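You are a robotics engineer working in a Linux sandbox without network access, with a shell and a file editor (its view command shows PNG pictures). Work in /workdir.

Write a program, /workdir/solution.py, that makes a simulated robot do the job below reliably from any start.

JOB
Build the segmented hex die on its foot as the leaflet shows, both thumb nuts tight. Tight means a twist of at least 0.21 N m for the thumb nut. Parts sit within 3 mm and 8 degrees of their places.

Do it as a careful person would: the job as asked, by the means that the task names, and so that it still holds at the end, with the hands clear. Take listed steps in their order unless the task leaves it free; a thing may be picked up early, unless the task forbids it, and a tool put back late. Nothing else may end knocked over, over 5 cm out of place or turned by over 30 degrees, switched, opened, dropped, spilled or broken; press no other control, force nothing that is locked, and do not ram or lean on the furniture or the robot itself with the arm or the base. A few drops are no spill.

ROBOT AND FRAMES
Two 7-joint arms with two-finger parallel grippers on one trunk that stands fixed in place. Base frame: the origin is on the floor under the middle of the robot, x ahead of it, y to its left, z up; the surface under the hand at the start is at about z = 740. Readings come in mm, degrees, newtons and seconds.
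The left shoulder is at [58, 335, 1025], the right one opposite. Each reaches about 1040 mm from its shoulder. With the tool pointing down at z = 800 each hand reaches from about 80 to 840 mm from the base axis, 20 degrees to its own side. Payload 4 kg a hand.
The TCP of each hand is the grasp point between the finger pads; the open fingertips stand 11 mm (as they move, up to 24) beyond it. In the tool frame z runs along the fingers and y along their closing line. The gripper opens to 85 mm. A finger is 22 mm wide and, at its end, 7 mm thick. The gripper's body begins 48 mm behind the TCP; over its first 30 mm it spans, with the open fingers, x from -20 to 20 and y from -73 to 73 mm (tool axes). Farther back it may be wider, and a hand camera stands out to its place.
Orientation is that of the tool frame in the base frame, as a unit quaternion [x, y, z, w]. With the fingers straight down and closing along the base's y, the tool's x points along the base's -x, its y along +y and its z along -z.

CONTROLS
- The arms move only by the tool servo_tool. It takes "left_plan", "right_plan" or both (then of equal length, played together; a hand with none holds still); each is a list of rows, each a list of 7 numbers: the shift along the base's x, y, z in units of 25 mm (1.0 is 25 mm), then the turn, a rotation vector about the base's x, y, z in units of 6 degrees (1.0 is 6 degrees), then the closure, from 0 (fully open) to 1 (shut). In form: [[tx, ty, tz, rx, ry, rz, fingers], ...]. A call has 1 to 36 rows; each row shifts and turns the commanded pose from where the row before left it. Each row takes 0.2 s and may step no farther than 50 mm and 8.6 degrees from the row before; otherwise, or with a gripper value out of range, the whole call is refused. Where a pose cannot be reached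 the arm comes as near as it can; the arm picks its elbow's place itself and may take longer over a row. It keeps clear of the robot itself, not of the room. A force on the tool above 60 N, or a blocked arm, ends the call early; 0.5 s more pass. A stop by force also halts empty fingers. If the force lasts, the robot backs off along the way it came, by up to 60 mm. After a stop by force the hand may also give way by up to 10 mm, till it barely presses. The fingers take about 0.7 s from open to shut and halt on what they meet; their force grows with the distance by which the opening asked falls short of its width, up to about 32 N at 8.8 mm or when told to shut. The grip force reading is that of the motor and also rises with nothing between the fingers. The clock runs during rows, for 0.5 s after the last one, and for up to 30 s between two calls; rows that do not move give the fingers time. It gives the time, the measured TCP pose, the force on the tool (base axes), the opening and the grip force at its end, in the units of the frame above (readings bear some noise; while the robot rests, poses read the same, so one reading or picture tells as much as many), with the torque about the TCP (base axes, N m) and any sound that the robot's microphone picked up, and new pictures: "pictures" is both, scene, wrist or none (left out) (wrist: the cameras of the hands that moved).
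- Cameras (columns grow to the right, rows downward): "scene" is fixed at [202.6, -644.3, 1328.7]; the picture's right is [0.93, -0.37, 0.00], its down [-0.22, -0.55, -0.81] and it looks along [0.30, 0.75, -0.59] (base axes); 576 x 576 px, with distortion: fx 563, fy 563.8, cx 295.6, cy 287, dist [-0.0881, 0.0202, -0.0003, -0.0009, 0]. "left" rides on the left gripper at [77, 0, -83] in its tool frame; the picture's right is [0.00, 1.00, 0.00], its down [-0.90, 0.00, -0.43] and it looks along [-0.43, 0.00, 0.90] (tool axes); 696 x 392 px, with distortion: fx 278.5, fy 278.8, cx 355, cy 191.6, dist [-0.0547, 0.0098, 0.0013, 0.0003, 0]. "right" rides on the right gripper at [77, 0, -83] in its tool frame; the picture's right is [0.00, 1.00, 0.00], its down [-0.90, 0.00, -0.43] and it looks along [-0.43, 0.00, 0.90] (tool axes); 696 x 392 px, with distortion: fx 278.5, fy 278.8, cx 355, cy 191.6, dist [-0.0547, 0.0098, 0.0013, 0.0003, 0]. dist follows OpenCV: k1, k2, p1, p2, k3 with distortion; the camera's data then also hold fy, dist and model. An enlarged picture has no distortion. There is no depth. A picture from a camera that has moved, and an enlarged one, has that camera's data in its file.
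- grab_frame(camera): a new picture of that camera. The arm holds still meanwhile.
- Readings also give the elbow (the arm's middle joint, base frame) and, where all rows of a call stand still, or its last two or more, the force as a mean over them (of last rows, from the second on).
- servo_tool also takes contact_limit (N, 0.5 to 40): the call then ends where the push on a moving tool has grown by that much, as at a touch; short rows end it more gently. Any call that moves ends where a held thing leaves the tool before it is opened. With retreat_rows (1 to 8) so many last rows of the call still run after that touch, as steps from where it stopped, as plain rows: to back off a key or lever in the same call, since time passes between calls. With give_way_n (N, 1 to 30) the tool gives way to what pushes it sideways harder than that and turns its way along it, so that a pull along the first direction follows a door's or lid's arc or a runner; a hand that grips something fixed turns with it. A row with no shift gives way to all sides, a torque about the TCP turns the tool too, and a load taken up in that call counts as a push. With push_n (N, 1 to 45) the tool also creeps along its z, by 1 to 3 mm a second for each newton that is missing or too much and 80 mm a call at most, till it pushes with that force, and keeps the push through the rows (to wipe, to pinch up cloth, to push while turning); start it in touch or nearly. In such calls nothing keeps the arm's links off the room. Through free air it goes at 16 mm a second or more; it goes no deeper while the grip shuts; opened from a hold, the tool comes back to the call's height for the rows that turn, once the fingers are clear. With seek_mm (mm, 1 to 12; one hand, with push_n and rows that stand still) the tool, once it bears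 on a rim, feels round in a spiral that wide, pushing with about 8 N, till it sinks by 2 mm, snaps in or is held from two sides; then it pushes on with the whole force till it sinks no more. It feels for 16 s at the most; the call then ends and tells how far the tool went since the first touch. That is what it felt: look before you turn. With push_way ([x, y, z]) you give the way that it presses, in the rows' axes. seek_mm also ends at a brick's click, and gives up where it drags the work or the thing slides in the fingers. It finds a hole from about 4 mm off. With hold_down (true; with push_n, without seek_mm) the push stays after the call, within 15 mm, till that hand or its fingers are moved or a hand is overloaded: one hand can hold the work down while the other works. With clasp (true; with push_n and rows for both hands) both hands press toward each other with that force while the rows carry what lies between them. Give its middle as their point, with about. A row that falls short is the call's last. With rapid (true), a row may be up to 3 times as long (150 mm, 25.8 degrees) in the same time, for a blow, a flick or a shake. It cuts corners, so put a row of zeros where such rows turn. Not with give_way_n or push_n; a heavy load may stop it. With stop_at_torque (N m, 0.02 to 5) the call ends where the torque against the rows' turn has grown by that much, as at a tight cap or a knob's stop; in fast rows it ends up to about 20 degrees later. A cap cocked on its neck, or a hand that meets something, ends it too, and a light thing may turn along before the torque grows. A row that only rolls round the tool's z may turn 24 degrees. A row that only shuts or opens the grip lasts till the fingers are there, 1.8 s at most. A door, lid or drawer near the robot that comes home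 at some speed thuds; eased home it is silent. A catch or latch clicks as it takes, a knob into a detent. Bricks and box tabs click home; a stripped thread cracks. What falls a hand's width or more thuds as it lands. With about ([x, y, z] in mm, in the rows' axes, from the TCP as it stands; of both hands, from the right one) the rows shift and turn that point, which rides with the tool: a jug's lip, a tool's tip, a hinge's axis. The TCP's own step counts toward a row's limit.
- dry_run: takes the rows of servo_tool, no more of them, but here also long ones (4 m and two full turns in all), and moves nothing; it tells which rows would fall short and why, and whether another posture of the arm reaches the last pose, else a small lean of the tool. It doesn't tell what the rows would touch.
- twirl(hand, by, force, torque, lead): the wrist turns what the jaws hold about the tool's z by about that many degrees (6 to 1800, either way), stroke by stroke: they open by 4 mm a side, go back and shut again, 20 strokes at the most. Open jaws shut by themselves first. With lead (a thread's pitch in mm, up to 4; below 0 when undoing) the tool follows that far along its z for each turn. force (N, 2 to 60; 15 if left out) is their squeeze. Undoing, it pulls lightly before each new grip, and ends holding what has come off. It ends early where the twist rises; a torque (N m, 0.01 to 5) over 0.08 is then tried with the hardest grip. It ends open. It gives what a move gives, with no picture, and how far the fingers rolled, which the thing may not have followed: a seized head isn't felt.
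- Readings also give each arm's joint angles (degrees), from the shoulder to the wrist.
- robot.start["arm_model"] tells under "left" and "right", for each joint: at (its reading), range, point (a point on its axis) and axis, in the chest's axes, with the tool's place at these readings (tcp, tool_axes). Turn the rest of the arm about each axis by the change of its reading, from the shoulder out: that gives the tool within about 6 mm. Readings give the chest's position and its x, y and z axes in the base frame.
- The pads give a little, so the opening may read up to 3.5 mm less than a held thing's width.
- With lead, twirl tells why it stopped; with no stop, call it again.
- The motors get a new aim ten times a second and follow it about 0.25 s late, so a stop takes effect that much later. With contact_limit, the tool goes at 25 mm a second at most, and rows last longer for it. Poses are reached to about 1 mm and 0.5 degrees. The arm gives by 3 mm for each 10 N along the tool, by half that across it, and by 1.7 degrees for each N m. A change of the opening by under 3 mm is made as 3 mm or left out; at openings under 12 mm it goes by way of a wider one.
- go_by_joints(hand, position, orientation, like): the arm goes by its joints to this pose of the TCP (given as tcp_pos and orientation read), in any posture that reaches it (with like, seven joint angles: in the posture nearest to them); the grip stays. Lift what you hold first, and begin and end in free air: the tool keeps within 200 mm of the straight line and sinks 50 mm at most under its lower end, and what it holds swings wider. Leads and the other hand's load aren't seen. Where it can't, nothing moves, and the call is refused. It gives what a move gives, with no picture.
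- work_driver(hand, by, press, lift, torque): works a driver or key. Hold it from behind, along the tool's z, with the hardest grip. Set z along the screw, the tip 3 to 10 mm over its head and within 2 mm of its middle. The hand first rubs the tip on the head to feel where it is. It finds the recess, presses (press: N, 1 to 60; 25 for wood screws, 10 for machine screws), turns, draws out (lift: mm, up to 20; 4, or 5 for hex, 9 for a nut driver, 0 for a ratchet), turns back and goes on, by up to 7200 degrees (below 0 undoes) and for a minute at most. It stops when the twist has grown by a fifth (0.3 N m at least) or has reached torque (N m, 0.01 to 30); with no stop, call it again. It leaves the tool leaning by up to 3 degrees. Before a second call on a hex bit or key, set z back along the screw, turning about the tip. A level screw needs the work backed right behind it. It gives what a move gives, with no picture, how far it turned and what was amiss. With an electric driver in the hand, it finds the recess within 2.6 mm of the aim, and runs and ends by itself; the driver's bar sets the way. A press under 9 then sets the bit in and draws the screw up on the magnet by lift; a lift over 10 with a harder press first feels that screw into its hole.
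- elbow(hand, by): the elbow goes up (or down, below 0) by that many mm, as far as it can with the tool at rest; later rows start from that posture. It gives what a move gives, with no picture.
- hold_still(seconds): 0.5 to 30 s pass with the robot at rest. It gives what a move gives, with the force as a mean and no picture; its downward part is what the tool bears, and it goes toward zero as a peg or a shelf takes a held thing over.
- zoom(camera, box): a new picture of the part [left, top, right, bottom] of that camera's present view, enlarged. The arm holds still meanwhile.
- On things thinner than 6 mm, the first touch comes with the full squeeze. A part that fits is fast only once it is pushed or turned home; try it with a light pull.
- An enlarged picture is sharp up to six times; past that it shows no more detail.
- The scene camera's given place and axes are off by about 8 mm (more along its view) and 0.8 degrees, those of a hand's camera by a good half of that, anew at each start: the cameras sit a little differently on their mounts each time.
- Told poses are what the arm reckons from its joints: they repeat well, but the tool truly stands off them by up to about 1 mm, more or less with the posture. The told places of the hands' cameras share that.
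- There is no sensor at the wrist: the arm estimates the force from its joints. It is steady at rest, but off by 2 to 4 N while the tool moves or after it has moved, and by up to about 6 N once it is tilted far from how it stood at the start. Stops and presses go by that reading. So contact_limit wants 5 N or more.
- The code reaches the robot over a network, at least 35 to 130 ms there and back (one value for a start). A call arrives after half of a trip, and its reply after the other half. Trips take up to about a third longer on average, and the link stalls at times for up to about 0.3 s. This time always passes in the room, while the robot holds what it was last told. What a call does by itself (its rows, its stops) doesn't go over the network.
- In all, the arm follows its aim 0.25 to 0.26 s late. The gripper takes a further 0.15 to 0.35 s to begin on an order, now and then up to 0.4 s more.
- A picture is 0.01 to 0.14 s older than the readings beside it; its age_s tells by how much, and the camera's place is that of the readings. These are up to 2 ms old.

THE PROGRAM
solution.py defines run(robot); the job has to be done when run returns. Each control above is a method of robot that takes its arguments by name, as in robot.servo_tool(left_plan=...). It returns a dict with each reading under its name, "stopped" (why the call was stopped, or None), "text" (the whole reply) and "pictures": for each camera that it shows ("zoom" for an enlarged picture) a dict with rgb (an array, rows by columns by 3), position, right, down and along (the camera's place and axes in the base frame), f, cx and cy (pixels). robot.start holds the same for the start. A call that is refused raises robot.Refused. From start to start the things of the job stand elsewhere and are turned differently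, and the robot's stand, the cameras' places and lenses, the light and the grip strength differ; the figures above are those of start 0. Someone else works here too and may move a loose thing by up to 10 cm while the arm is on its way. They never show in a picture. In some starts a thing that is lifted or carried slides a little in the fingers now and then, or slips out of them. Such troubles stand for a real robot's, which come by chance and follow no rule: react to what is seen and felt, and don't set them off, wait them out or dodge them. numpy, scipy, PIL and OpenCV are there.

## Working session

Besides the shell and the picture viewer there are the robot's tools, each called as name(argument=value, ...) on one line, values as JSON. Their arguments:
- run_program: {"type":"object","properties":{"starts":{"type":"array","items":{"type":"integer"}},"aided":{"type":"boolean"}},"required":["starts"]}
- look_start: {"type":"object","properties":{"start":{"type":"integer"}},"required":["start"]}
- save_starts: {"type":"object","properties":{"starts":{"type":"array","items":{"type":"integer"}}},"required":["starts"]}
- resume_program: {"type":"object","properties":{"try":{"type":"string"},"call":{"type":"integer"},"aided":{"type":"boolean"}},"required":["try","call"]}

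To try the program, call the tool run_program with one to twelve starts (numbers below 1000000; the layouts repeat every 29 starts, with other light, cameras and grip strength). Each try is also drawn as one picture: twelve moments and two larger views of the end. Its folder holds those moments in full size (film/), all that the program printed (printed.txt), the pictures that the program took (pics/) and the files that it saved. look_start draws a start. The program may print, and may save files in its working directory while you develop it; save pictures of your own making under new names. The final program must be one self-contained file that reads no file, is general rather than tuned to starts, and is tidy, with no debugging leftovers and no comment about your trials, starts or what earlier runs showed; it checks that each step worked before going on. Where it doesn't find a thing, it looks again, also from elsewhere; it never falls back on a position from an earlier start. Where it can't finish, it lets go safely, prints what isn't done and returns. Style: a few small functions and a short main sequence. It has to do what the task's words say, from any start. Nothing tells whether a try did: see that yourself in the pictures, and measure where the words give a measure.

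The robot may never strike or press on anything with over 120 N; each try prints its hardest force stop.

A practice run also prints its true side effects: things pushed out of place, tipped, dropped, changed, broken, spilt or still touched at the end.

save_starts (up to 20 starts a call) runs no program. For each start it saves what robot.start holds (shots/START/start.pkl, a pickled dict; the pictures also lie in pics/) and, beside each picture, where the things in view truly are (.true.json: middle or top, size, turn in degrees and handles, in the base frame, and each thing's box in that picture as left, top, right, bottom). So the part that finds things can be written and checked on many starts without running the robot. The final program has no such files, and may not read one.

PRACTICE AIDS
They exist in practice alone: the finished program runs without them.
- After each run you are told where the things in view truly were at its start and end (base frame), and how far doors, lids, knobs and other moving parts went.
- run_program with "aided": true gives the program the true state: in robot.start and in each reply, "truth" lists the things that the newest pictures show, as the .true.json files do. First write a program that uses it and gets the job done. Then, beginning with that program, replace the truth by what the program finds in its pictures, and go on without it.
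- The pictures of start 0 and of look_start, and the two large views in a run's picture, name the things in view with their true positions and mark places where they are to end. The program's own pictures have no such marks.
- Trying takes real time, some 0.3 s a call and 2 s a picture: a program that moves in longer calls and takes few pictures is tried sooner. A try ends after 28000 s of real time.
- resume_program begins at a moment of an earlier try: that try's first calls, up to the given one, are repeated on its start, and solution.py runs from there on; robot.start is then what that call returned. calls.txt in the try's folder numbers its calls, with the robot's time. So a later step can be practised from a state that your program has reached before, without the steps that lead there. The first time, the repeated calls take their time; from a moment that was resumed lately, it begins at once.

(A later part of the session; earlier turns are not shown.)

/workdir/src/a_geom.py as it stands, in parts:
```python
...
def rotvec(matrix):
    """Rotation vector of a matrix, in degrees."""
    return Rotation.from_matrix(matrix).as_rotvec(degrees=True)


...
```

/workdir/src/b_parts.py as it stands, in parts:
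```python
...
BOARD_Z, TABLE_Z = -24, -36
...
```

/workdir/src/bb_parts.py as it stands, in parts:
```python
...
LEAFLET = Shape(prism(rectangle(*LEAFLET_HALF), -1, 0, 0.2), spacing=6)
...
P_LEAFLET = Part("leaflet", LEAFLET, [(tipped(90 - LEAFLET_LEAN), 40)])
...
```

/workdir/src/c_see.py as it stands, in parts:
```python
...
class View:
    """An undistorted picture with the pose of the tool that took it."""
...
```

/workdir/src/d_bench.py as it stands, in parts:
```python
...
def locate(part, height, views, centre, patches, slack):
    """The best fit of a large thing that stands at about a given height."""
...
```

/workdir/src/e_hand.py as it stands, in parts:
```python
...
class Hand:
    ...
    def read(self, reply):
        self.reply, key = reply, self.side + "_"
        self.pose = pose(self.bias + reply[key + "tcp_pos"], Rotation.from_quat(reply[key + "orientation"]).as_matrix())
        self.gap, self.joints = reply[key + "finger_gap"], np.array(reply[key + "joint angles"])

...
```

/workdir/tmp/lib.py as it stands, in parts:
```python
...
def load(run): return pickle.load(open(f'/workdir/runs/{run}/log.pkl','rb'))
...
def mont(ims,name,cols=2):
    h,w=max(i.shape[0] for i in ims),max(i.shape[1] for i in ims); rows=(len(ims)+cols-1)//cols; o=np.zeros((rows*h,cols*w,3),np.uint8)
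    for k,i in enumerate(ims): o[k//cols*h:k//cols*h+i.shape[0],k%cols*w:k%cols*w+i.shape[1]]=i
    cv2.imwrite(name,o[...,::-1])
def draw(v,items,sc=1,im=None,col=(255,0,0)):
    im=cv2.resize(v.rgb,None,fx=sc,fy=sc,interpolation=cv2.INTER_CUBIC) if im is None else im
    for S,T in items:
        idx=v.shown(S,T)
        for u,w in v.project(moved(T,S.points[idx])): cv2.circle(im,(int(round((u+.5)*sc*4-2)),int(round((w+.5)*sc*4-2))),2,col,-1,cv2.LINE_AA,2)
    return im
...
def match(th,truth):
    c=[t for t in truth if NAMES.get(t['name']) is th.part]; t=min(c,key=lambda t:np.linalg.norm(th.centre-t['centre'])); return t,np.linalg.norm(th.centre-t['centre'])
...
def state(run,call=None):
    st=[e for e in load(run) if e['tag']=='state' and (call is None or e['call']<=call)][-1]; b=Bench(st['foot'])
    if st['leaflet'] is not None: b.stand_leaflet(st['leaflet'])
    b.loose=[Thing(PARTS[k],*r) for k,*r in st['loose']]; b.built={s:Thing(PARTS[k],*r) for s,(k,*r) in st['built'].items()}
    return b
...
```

View /workdir/runs/008_start13/d0092_sits.jpg

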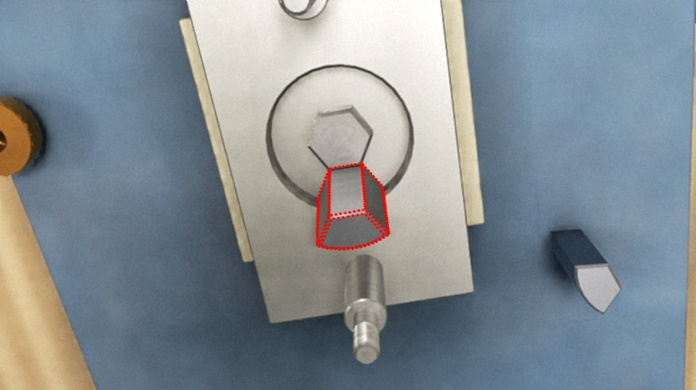

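View /workdir/runs/008_start11/film.png

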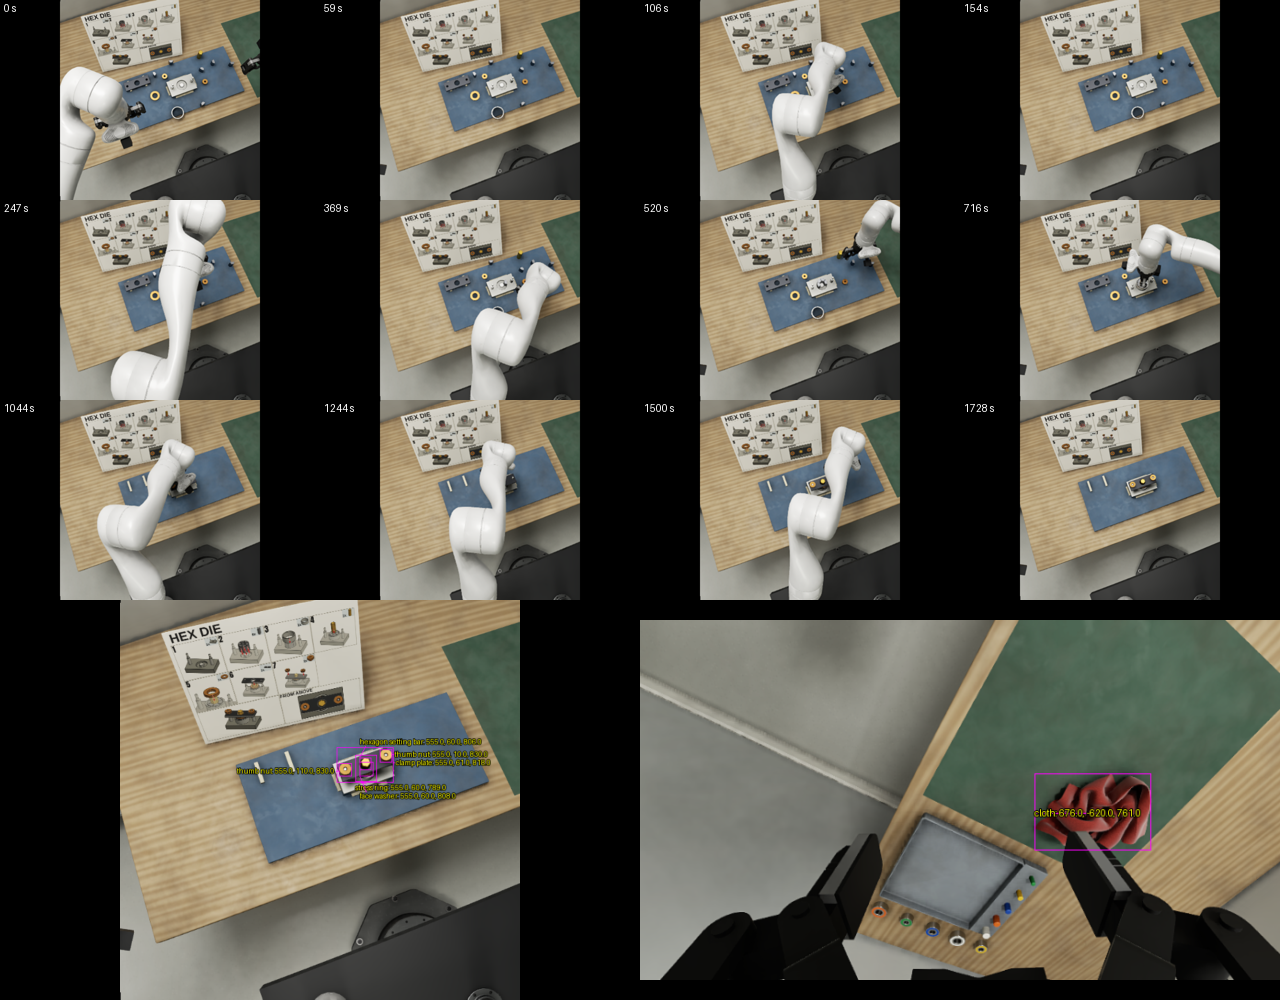

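```bash
cd /workdir; grep -v 'joints allow' runs/008_start13/trace.txt | awk '$1>=82 && $1<=92' | cut -c1-260; grep -m1 -A1 '^19 ' runs/008_start13/trace.txt | cut -c1-900; grep -v 'joints allow' runs/008_start11/trace.txt | awk '($1>=70 && $1<=76) || ($1>=110 && $1<=120) || ($1>=272 && $1<=279)|| ($1>=304 && $1<=310)|| ($1>=425 && $1<=429)' | cut -c1-250; python - <<'EOF'
exec(open('tmp/lib.py').read())
for r in ('008_start11','008_start13'):
    st=[e for e in load(r) if e['tag']=='state'][0]; print(st['foot'][:3,3],rotvec(st['foot'][:3,:3]),st['leaflet'] is not None,[(m[:3,3],b) for m,b,c in st['hands']])
EOF
```

```text
82 servo_tool r rows1 d[-0.18  0.06 -0.2 ] c1.00 {} -> [454.9, -59.2, 866.0] F[-0.6, 1.7, 1.1] gap13.6 
83 servo_tool r rows9 d[ -0.28  -0.04 -33.3 ] c1.00 {'contact_limit': 8} -> [455.1, -59.4, 832.9] F[-0.4, 1.4, 1.6] gap13.6 
84 servo_tool r rows4 d[-0.49  3.16 -0.2 ] c1.00 {'contact_limit': 8} -> [454.2, -56.2, 833.2] F[0.3, 1.5, 0.7] gap13.6 
85 servo_tool r rows5 d[ 0.41 -0.04 -4.23] c1.00 {'contact_limit': 8} -> [454.9, -56.3, 829.2] F[0.5, 1.0, 1.0] gap13.6 
86 servo_tool r rows1 d[0. 0. 0.] c0.78 {} -> [455.0, -56.2, 829.2] F[0.0, 0.3, 2.0] gap18.9 
87 servo_tool r rows6 d[ 0.   0.4 50. ] c0.78 {} -> [454.6, -55.4, 879.3] F[0.6, 0.8, 0.7] gap18.9 
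88 servo_tool r rows1 d[0. 0. 0.] c0.00 {} -> [454.7, -55.5, 879.1] F[0.5, 0.9, 0.7] gap85.0 
89 go_by_joints r rows1 d[0 0 0] c0.00 {'position': [454.31158623787064, -56.64672256260887, 936.1832192447006]} -> [454.2, -57.1, 936.7] F[0.6, 1.4, 0.5] gap85.0 
91 go_by_joints r rows1 d[0 0 0] c0.00 {'position': [454.31158623787064, -56.64672256260887, 936.1832192447006]} -> [454.3, -56.8, 936.3] F[1.0, 0.8, 0.7] gap85.0 
19 servo_tool r rows25 d[ -0.23  -0.45 -49.32] c1.00 {'contact_limit': 6} -> [454.6, -39.4, 800.1] F[0.1, 1.3, 3.0] gap0.0 stopped in row 15 (right hand): the force on the tool changed by as much as was asked; the commanded pose now lies on the row's line, as far along as the tool got
      right joints allow a turn about the tool's z of: [350.0, -100.0] | stopped in row 15 (right hand): the force on the tool changed by as much as was asked; the commanded pose now lies on the row's line, as far along as the tool got
70 servo_tool r rows4 d[ 0. -0. 30.] c1.00 {} -> [611.6, -129.3, 837.5] F[-0.1, -0.5, -1.0] gap13.7 
72 servo_tool r rows2 d[ 0.  0. 35.] c1.00 {} -> [611.7, -129.0, 871.9] F[-0.6, -0.7, -0.9] gap0.0 stopped in row 2 (right hand): the held thing left the tool; the commanded pose is now the measured one
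73 servo_tool r rows1 d[0. 0. 0.] c0.00 {} -> [611.8, -128.9, 872.1] F[-0.7, -0.6, -0.8] gap85.1 
74 go_by_joints r rows1 d[0 0 0] c0.00 {'position': [501.87214988245876, 11.524593844314744, 1116.3832192447005]} -> [501.5, 11.1, 1116.7] F[-0.1, -1.3, -0.5] gap85.1 
110 servo_tool l rows1 d[ 0.22  0.67 -7.48] c1.00 {} -> [553.9, 42.0, 864.5] F[0.2, -0.6, -0.5] gap13.7 
112 servo_tool l rows1 d[ 0.37 -0.96  1.18] c1.00 {} -> [554.9, 40.4, 866.9] F[0.4, -1.2, -0.8] gap13.7 
113 servo_tool l rows1 d[-0.63  0.64 -1.22] c1.00 {} -> [553.2, 41.6, 864.2] F[0.4, -0.6, -1.2] gap13.7 
114 servo_tool l rows1 d[ 1.07 -0.56  1.48] c1.00 {} -> [555.0, 40.9, 866.5] F[0.2, -0.5, -1.2] gap13.7 
115 servo_tool l rows9 d[ -0.73   0.14 -34.32] c1.00 {'contact_limit': 8} -> [553.7, 41.0, 832.4] F[0.1, -2.1, -0.9] gap13.7 
116 servo_tool l rows4 d[ 0.57  3.04 -0.22] c1.00 {'contact_limit': 8} -> [554.4, 44.0, 831.7] F[0.5, -2.1, -1.8] gap13.7 
117 servo_tool l rows3 d[-0.13  0.04 -2.64] c1.00 {'contact_limit': 8} -> [554.3, 44.3, 829.6] F[0.2, -1.9, -1.5] gap13.7 
118 servo_tool l rows1 d[0. 0. 0.] c0.78 {} -> [554.3, 44.3, 829.7] F[0.2, -2.0, -0.4] gap18.7 
119 servo_tool l rows5 d[ 0.   0.5 50. ] c0.78 {} -> [554.4, 44.1, 880.3] F[0.3, -1.2, -1.4] gap18.7 
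120 servo_tool l rows1 d[0. 0. 0.] c0.00 {} -> [554.7, 44.0, 879.1] F[0.1, -1.1, -1.0] gap84.8 
272 servo_tool r rows1 d[ 0.77  0.09 -0.54] c1.00 {} -> [537.9, 51.4, 866.5] F[-0.5, -0.3, -0.6] gap13.7 
273 servo_tool r rows1 d[-0.73 -0.51  0.16] c1.00 {} -> [537.4, 50.8, 866.9] F[-0.3, 0.1, -1.2] gap13.7 
274 servo_tool r rows1 d[-0.23  0.09 -0.24] c1.00 {} -> [536.9, 50.9, 866.9] F[-0.9, -0.2, -1.0] gap13.7 
275 servo_tool r rows9 d[  0.27  -0.01 -33.74] c1.00 {'contact_limit': 8} -> [536.9, 50.2, 832.7] F[-1.0, -0.6, -0.4] gap13.7 
276 servo_tool r rows4 d[2.87 2.2  0.46] c1.00 {'contact_limit': 8} -> [539.6, 52.9, 834.0] F[-0.4, -1.2, -2.6] gap13.7 
277 servo_tool r rows5 d[ 0.17 -0.5  -4.93] c1.00 {'contact_limit': 8} -> [539.8, 52.2, 828.4] F[0.4, -0.4, -1.5] gap13.7 
278 servo_tool r rows1 d[0. 0. 0.] c0.78 {} -> [539.8, 52.1, 828.5] F[0.0, -0.7, -0.8] gap18.7 
279 servo_tool r rows5 d[-1.01 -0.58 49.99] c0.78 {} -> [539.2, 51.6, 879.1] F[-0.8, -0.6, -0.8] gap18.7 
305 servo_tool l rows1 d[-0.08 -0.52  0.37] c1.00 {} -> [554.0, 60.9, 839.4] F[2.1, -0.4, -2.3] gap58.3 
306 servo_tool l rows1 d[0.52 0.08 0.07] c1.00 {} -> [555.6, 61.2, 839.8] F[1.7, -1.0, -2.3] gap58.3 
307 servo_tool l rows1 d[-1.08 -0.22 -0.33] c1.00 {} -> [553.9, 60.2, 839.3] F[1.8, -1.0, -2.7] gap58.3 
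308 servo_tool l rows19 d[  0.62   0.78 -36.33] c1.00 {'contact_limit': 8} -> [554.3, 61.1, 805.1] F[0.7, 0.4, 1.4] gap58.3 
309 servo_tool l rows1 d[0. 0. 0.] c0.26 {} -> [554.0, 60.9, 803.0] F[0.8, 0.2, -0.1] gap63.2 
310 servo_tool l rows6 d[ 0.02  0.   50.  ] c0.26 {} -> [554.3, 60.9, 853.9] F[0.4, -0.7, -1.6] gap63.2 
426 servo_tool l rows1 d[-0.57  0.48  0.66] c1.00 {} -> [554.8, 110.6, 871.3] F[-0.3, -0.7, -1.7] gap28.1 
427 servo_tool l rows1 d[-0.37 -0.02 -0.34] c1.00 {} -> [553.8, 110.9, 870.6] F[0.3, -0.3, -1.5] gap28.1 
428 servo_tool l rows1 d[ 0.63 -0.32  0.36] c1.00 {} -> [554.0, 111.3, 871.4] F[0.6, -0.6, -1.2] gap28.1 
429 servo_tool l rows12 d[  0.43  -0.72 -22.94] c1.00 {'contact_limit': 8} -> [554.7, 110.2, 858.1] F[0.8, -0.3, 0.6] gap28.1 stopped in row 11 (left hand): the force on the tool changed by as much as was asked; the commanded pose now lies on the row
[554.87  61.52 776.38] [  0.     0.   -89.96] False [(array([ 72.14,  -2.12, -83.74]), array([0., 0., 0.])), (array([ 73.54,   1.52, -82.42]), array([0.62, 0.41, 0.2 ]))]
[454.27 -39.35 776.18] [  0.     0.   -89.86] False [(array([ 78.79,   1.79, -81.54]), array([0., 0., 0.])), (array([ 74.25,   1.76, -79.65]), array([-0.82,  0.22, -0.1 ]))]
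```

```bash
cd /workdir; cat > tmp/noise.py <<'EOF'
import re,sys,numpy as np
np.set_printoptions(precision=2,suppress=True,linewidth=200)
rows=[]
for run in sys.argv[1:]:
    aim={}; prev={}
    for l in open(f'runs/{run}/trace.txt'):
        m=re.match(r'(\d+) (\w+) (\w) rows(\d+) d\[(.*?)\] c(\S+) (\{.*\}) -> \[(.*?)\] F\[(.*?)\] gap(\S+) (.*)',l)
        if not m: continue
        n,c,s,k,d,cl,o,p,F,g,st=m.groups(); d=np.array(d.split(),float); p=np.array(eval(p)); o=eval(o)
        if c=='go_by_joints': aim[s]=np.array(o['position']); prev[s]=p-aim[s]; rows.append(('jump',p-aim[s],np.zeros(3),d,0,int(n),np.array(eval(F)))); continue
        if st or c!='servo_tool' or aim.get(s) is None: aim[s]=None; continue
        aim[s]=aim[s]+d; e=p-aim[s]; rows.append(('jaw' if not d.any() else 'feel' if o else 'line',e,prev[s],d,int(k),int(n),np.array(eval(F)))); prev[s]=e
for kind in('jump','jaw','feel','line'):
    R=[r for r in rows if r[0]==kind]; E=np.array([r[1] for r in R]); P=np.array([r[2] for r in R]); D=np.array([r[3] for r in R])
    print(kind,len(R),'mean',E.mean(0),'sd',E.std(0),'corr prev',[round(np.corrcoef(E[:,i],P[:,i])[0,1],2) for i in range(3)] if kind!='jump' else '','corr dir',[round(np.corrcoef(E[:,i],np.tanh(D[:,i]))[0,1],2) for i in range(3)] if kind in('line','feel') else '')
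for r in rows[60:110]: print(r[5],r[0],r[4],r[3],r[1])
EOF
python tmp/noise.py 008_start11 008_start13 2>/dev/null
```

```text
jump 184 mean [-0.07 -0.03  0.02] sd [0.26 0.33 0.31] corr prev  corr dir 
jaw 62 mean [ 0.01 -0.1   0.05] sd [0.39 0.34 0.34] corr prev [np.float64(0.78), np.float64(0.84), np.float64(0.39)] corr dir 
feel 42 mean [ 0.02 -0.08  0.02] sd [0.43 0.29 0.73] corr prev [np.float64(0.52), np.float64(0.34), np.float64(-0.18)] corr dir [np.float64(-0.29), np.float64(-0.04), np.float64(0.02)]
line 188 mean [-0.02 -0.09  0.  ] sd [0.35 0.34 0.41] corr prev [np.float64(0.32), np.float64(0.11), np.float64(0.21)] corr dir [np.float64(-0.05), np.float64(0.09), np.float64(0.31)]
116 feel 4 [ 0.57  3.04 -0.22] [-0.29 -0.04 -0.32]
117 feel 3 [-0.13  0.04 -2.64] [-0.26  0.22  0.22]
118 jaw 1 [0. 0. 0.] [-0.26  0.22  0.32]
119 line 5 [ 0.   0.5 50. ] [-0.16 -0.48  0.92]
120 jaw 1 [0. 0. 0.] [ 0.14 -0.58 -0.28]
121 jump 0 [0. 0. 0.] [-0.47  0.09  0.12]
123 jump 0 [0. 0. 0.] [-0.37 -0.31  0.32]
125 jump 0 [0. 0. 0.] [-0.57 -0.39  0.12]
127 jump 0 [0. 0. 0.] [0.13 0.41 0.12]
129 jump 0 [0. 0. 0.] [-0.12 -0.2  -0.57]
130 jaw 1 [0. 0. 0.] [-0.12 -0.1  -0.47]
132 line 2 [  0.2   -0.06 -12.53] [ 0.18 -0.14 -0.04]
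133 line 1 [-0.3   0.04 -0.43] [ 0.48 -0.08  0.69]
134 line 1 [-0.3  -0.06 -0.73] [0.28 0.08 0.12]
135 feel 8 [  0.2   -0.16 -31.43] [-0.02  0.14  0.35]
136 jaw 1 [0. 0. 0.] [-0.12  0.14  0.35]
137 line 4 [ 0.  0. 30.] [-0.22  0.44  0.35]
139 line 2 [ 0.  0. 35.] [ 0.08 -0.06  0.45]
140 line 2 [ 0.   0.  34.9] [-0.62  0.14  0.65]
141 jump 0 [0. 0. 0.] [-0.11 -0.41  0.  ]
142 line 2 [  0.11   0.41 -41.52] [ 0.08 -0.52  0.02]
144 line 1 [-0.1  -0.25 -0.32] [-0.02  0.03 -0.16]
145 line 1 [ 0.1  -0.55  0.18] [-0.72 -0.32 -0.24]
146 line 1 [0.7  0.35 0.08] [ 0.78  0.03 -0.22]
147 feel 9 [ -1.5   -0.35 -33.52] [-0.42  0.38  0.1 ]
148 feel 2 [-1.4   1.14 -0.32] [-0.32  0.34 -0.18]
149 feel 4 [-0.1   0.04 -3.12] [-0.52  0.4   0.14]
150 jaw 1 [0. 0. 0.] [-0.52  0.3   0.24]
151 line 5 [-0.95  0.54 49.99] [-0.67  0.56 -0.05]
152 jaw 1 [0. 0. 0.] [-0.47  0.56  0.15]
153 jump 0 [0. 0. 0.] [-0.34 -0.37  0.42]
155 jump 0 [0. 0. 0.] [-0.34 -0.07  0.12]
157 jump 0 [0. 0. 0.] [-0.1   0.77 -0.28]
159 jump 0 [0. 0. 0.] [ 0.2   0.37 -0.28]
161 jump 0 [0. 0. 0.] [ 0.04 -0.57 -0.27]
162 jaw 1 [0. 0. 0.] [ 0.14 -0.67  0.63]
164 line 2 [  0.04   0.14 -13.63] [0.3  0.29 0.26]
165 line 1 [-0.16 -0.96  0.37] [-0.04 -0.05 -0.31]
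166 line 1 [0.34 0.34 0.57] [-0.38 -0.09 -0.18]
167 feel 9 [  0.34   0.04 -32.13] [-0.72 -0.03 -0.95]
168 jaw 1 [0. 0. 0.] [-0.82  0.17  0.35]
169 line 4 [ 0. -0. 30.] [-0.42 -0.83  0.15]
171 line 2 [ 0.  0. 35.] [-0.42 -0.33 -0.25]
172 jump 0 [0. 0. 0.] [ 0.3  -0.06  0.5 ]
173 line 1 [-0.3   0.06 -6.89] [-0.1   0.28  0.09]
175 line 1 [ 0.49 -0.8   0.68] [ 0.11 -0.52 -0.29]
176 line 1 [-0.21  0.8   0.38] [-0.08  0.08 -0.17]
177 line 1 [ 0.19 -0.6  -0.12] [ 0.23 -0.12  0.15]
178 feel 9 [ -0.31   0.2  -33.82] [ 0.84 -0.02 -0.73]
179 feel 4 [-3.2  -1.6   0.88] [ 0.74  0.08 -0.31]
```

```bash
cd /workdir; cat >> tmp/noise.py <<'EOF'
EOF
python - <<'EOF'
import re,sys,json,glob,pickle,numpy as np
np.set_printoptions(precision=2,suppress=True,linewidth=200)
for run in ('008_start13','008_start11'):
    aim={}; err={}; side={}
    for l in open(f'runs/{run}/trace.txt'):
        m=re.match(r'(\d+) (\w+) (\w) rows(\d+) d\[(.*?)\] c(\S+) (\{.*\}) -> \[(.*?)\] F\[(.*?)\] gap(\S+) (.*)',l)
        if not m: continue
        n,c,s,k,d,cl,o,p,F,g,st=m.groups(); d=np.array(d.split(),float); p=np.array(eval(p)); o=eval(o)
        if c=='go_by_joints': aim[s]=np.array(o['position'])
        elif st or c!='servo_tool' or aim.get(s) is None: aim[s]=None
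        else: aim[s]=aim[s]+d
        err[int(n)]=(None if aim[s] is None else p-aim[s],p,s)
    V=[e for e in pickle.load(open(f'runs/{run}/log.pkl','rb')) if e['tag']=='view']; J=sorted(glob.glob(f'runs/{run}/pics/*zoom.json')); js={e['call']:(json.load(open(j)),e) for e,j in zip(V,J)}
    for l in open(f'runs/{run}/printed.txt'):
        m=re.match(r'\[(\d+)\] foot \[(.*?)\]',l)
        if m:
            n=int(m[1]); e,p,s=err[n-1]; j,v=js[n]
            print(run,n,s,'foot',np.array(m[2].split(),float),'read-aim',e,'campos-tcp',np.array(j['position'])-p-v['tool'][:3,:3]@[77,0,-83])
EOF
```

```text
008_start13 79 r foot [-0.06  0.14  0.1 ] read-aim [-0.44 -0.04  0.44] campos-tcp [-0.16 -1.64 -0.45]
008_start13 132 r foot [0.12 0.14 0.02] read-aim [ 0.2   0.12 -0.11] campos-tcp [-0.41 -1.73 -0.02]
008_start13 138 r foot [-0.29  0.13  0.06] read-aim None campos-tcp [ 0.16 -1.6  -0.39]
008_start13 144 r foot [0.38 0.09 0.06] read-aim None campos-tcp [-0.76 -1.81 -0.49]
008_start13 200 r foot [-0.07 -0.03 -0.01] read-aim [ 0.06 -0.38 -0.06] campos-tcp [-0.11 -1.35  0.13]
008_start13 206 r foot [-0.04  0.07  0.06] read-aim None campos-tcp [-0.18 -1.6  -0.14]
008_start13 212 r foot [-0.26 -0.12  0.05] read-aim None campos-tcp [ 0.06 -1.43 -0.09]
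008_start13 270 r foot [0.24 0.11 0.1 ] read-aim [-0.58 -0.02  0.32] campos-tcp [-0.28 -1.6  -0.24]
008_start13 276 r foot [ 0.55 -0.04  0.01] read-aim None campos-tcp [-0.49 -1.2  -0.24]
008_start13 282 r foot [0.17 0.01 0.06] read-aim None campos-tcp [-0.17 -1.11 -0.35]
008_start11 111 l foot [ 0.24 -0.06  0.19] read-aim [-0.14  0.26 -0.62] campos-tcp [-0.77  0.06  0.46]
008_start11 143 l foot [ 0.21 -0.15  0.02] read-aim [ 0.08 -0.52  0.02] campos-tcp [-0.67  0.54  0.82]
008_start11 174 l foot [ 0.01 -0.28  0.06] read-aim [-0.1   0.28  0.09] campos-tcp [-0.64  0.35  0.57]
008_start11 207 r foot [-0.01 -0.07 -0.05] read-aim [0.24 0.12 0.1 ] campos-tcp [-1.26  0.26  0.1 ]
008_start11 239 r foot [-0.14 -0.23 -0.05] read-aim [ 0.32 -0.4   0.13] campos-tcp [-1.18  0.01 -0.16]
008_start11 271 r foot [ 0.1 -0.3  0. ] read-aim [-0.58 -0.2   0.18] campos-tcp [-1.57  0.36 -0.11]
008_start11 304 l foot [ 0.21 -0.27  0.03] read-aim [ 0.2   0.1  -0.28] campos-tcp [-0.54  0.38  0.73]
008_start11 334 r foot [ 0.26 -0.13 -0.03] read-aim [ 0.18 -0.5  -0.53] campos-tcp [-1.7   0.09 -0.23]
008_start11 365 l foot [-0.01 -0.24  0.02] read-aim [ 0.22 -0.22 -0.11] campos-tcp [-0.77  0.3   0.66]
008_start11 395 l foot [ 0.03 -0.37  0.02] read-aim [ 0.06 -0.18 -0.74] campos-tcp [-0.72  0.26  0.64]
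008_start11 425 l foot [ 0.02 -0.24 -0.01] read-aim [ 0.14 -0.34  0.01] campos-tcp [-0.69  0.21  0.52]
008_start11 461 l foot [-0.03  0.21  0.04] read-aim [-0.42  0.6  -0.18] campos-tcp [-0.73  0.21  0.63]
```

```bash
cd /workdir; cat >> tmp/lib.py <<'EOF'
def all_views(run,only=None):
    V=[e for e in load(run) if e['tag']=='view']; P=sorted(glob.glob(f'/workdir/runs/{run}/pics/*zoom.png'),key=lambda p:int(os.path.basename(p).split('_')[0])); out={}
    for e,p in zip(V,P):
        if only is None or only(e['call']):
            out[e['call']]=View(dict(rgb=cv2.imread(p)[...,::-1].copy(),f=e['f'],cx=e['c'][0],cy=e['c'][1]),e['tool'],e['mount'],e['gap']); out[e['call']].e=e
    return out
EOF
python - <<'EOF'
exec(open('tmp/lib.py').read())
V=all_views('008_start13',lambda c:40<c<62); print(list(V)); B=state('008_start13',61); vs=list(V.values()); wide=vs[-1]; vs=vs[:-1]
m=B.foot[:3,3]; ims=[]
for name,use in (('now',vs[2:4]+vs[-4:-2]+[wide]),('far',[vs[k] for k in (1,3,7,9)]),('far0',[vs[k] for k in (1,7)])):
    t0=time.time(); f=locate(P_LEAFLET,m[2]+TABLE_Z+5,use,m+[270,0,100],(2,5),[10,10,2,1,1,5]); print(name,f.share,f.evidence,f.pose is not None and f.centre,time.time()-t0)
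    if name=='now': ims=[draw(v,[(LEAFLET,f.pose)]) for v in (vs[1],vs[3],vs[7],vs[9],wide)]
mont(ims,'tmp/a.png')
EOF
```

```text
[42, 43, 45, 46, 48, 49, 53, 54, 56, 57, 59, 60, 61]
now 0.0 0.0 False 0.6645634174346924Traceback (most recent call last):
  File "<stdin>", line 6, in <module>
  File "<string>", line 14, in draw
  File "/workdir/src/c_see.py", line 69, in shown
    index = shape.visible(moved(inverse(T), self.eye))
                                ~~~~~~~^^^
  File "/workdir/src/a_geom.py", line 43, in inverse
    return pose(-T[:3, :3].T @ T[:3, 3], T[:3, :3].T)
                 ~^^^^^^^^
TypeError: 'NoneType' object is not subscriptable
```

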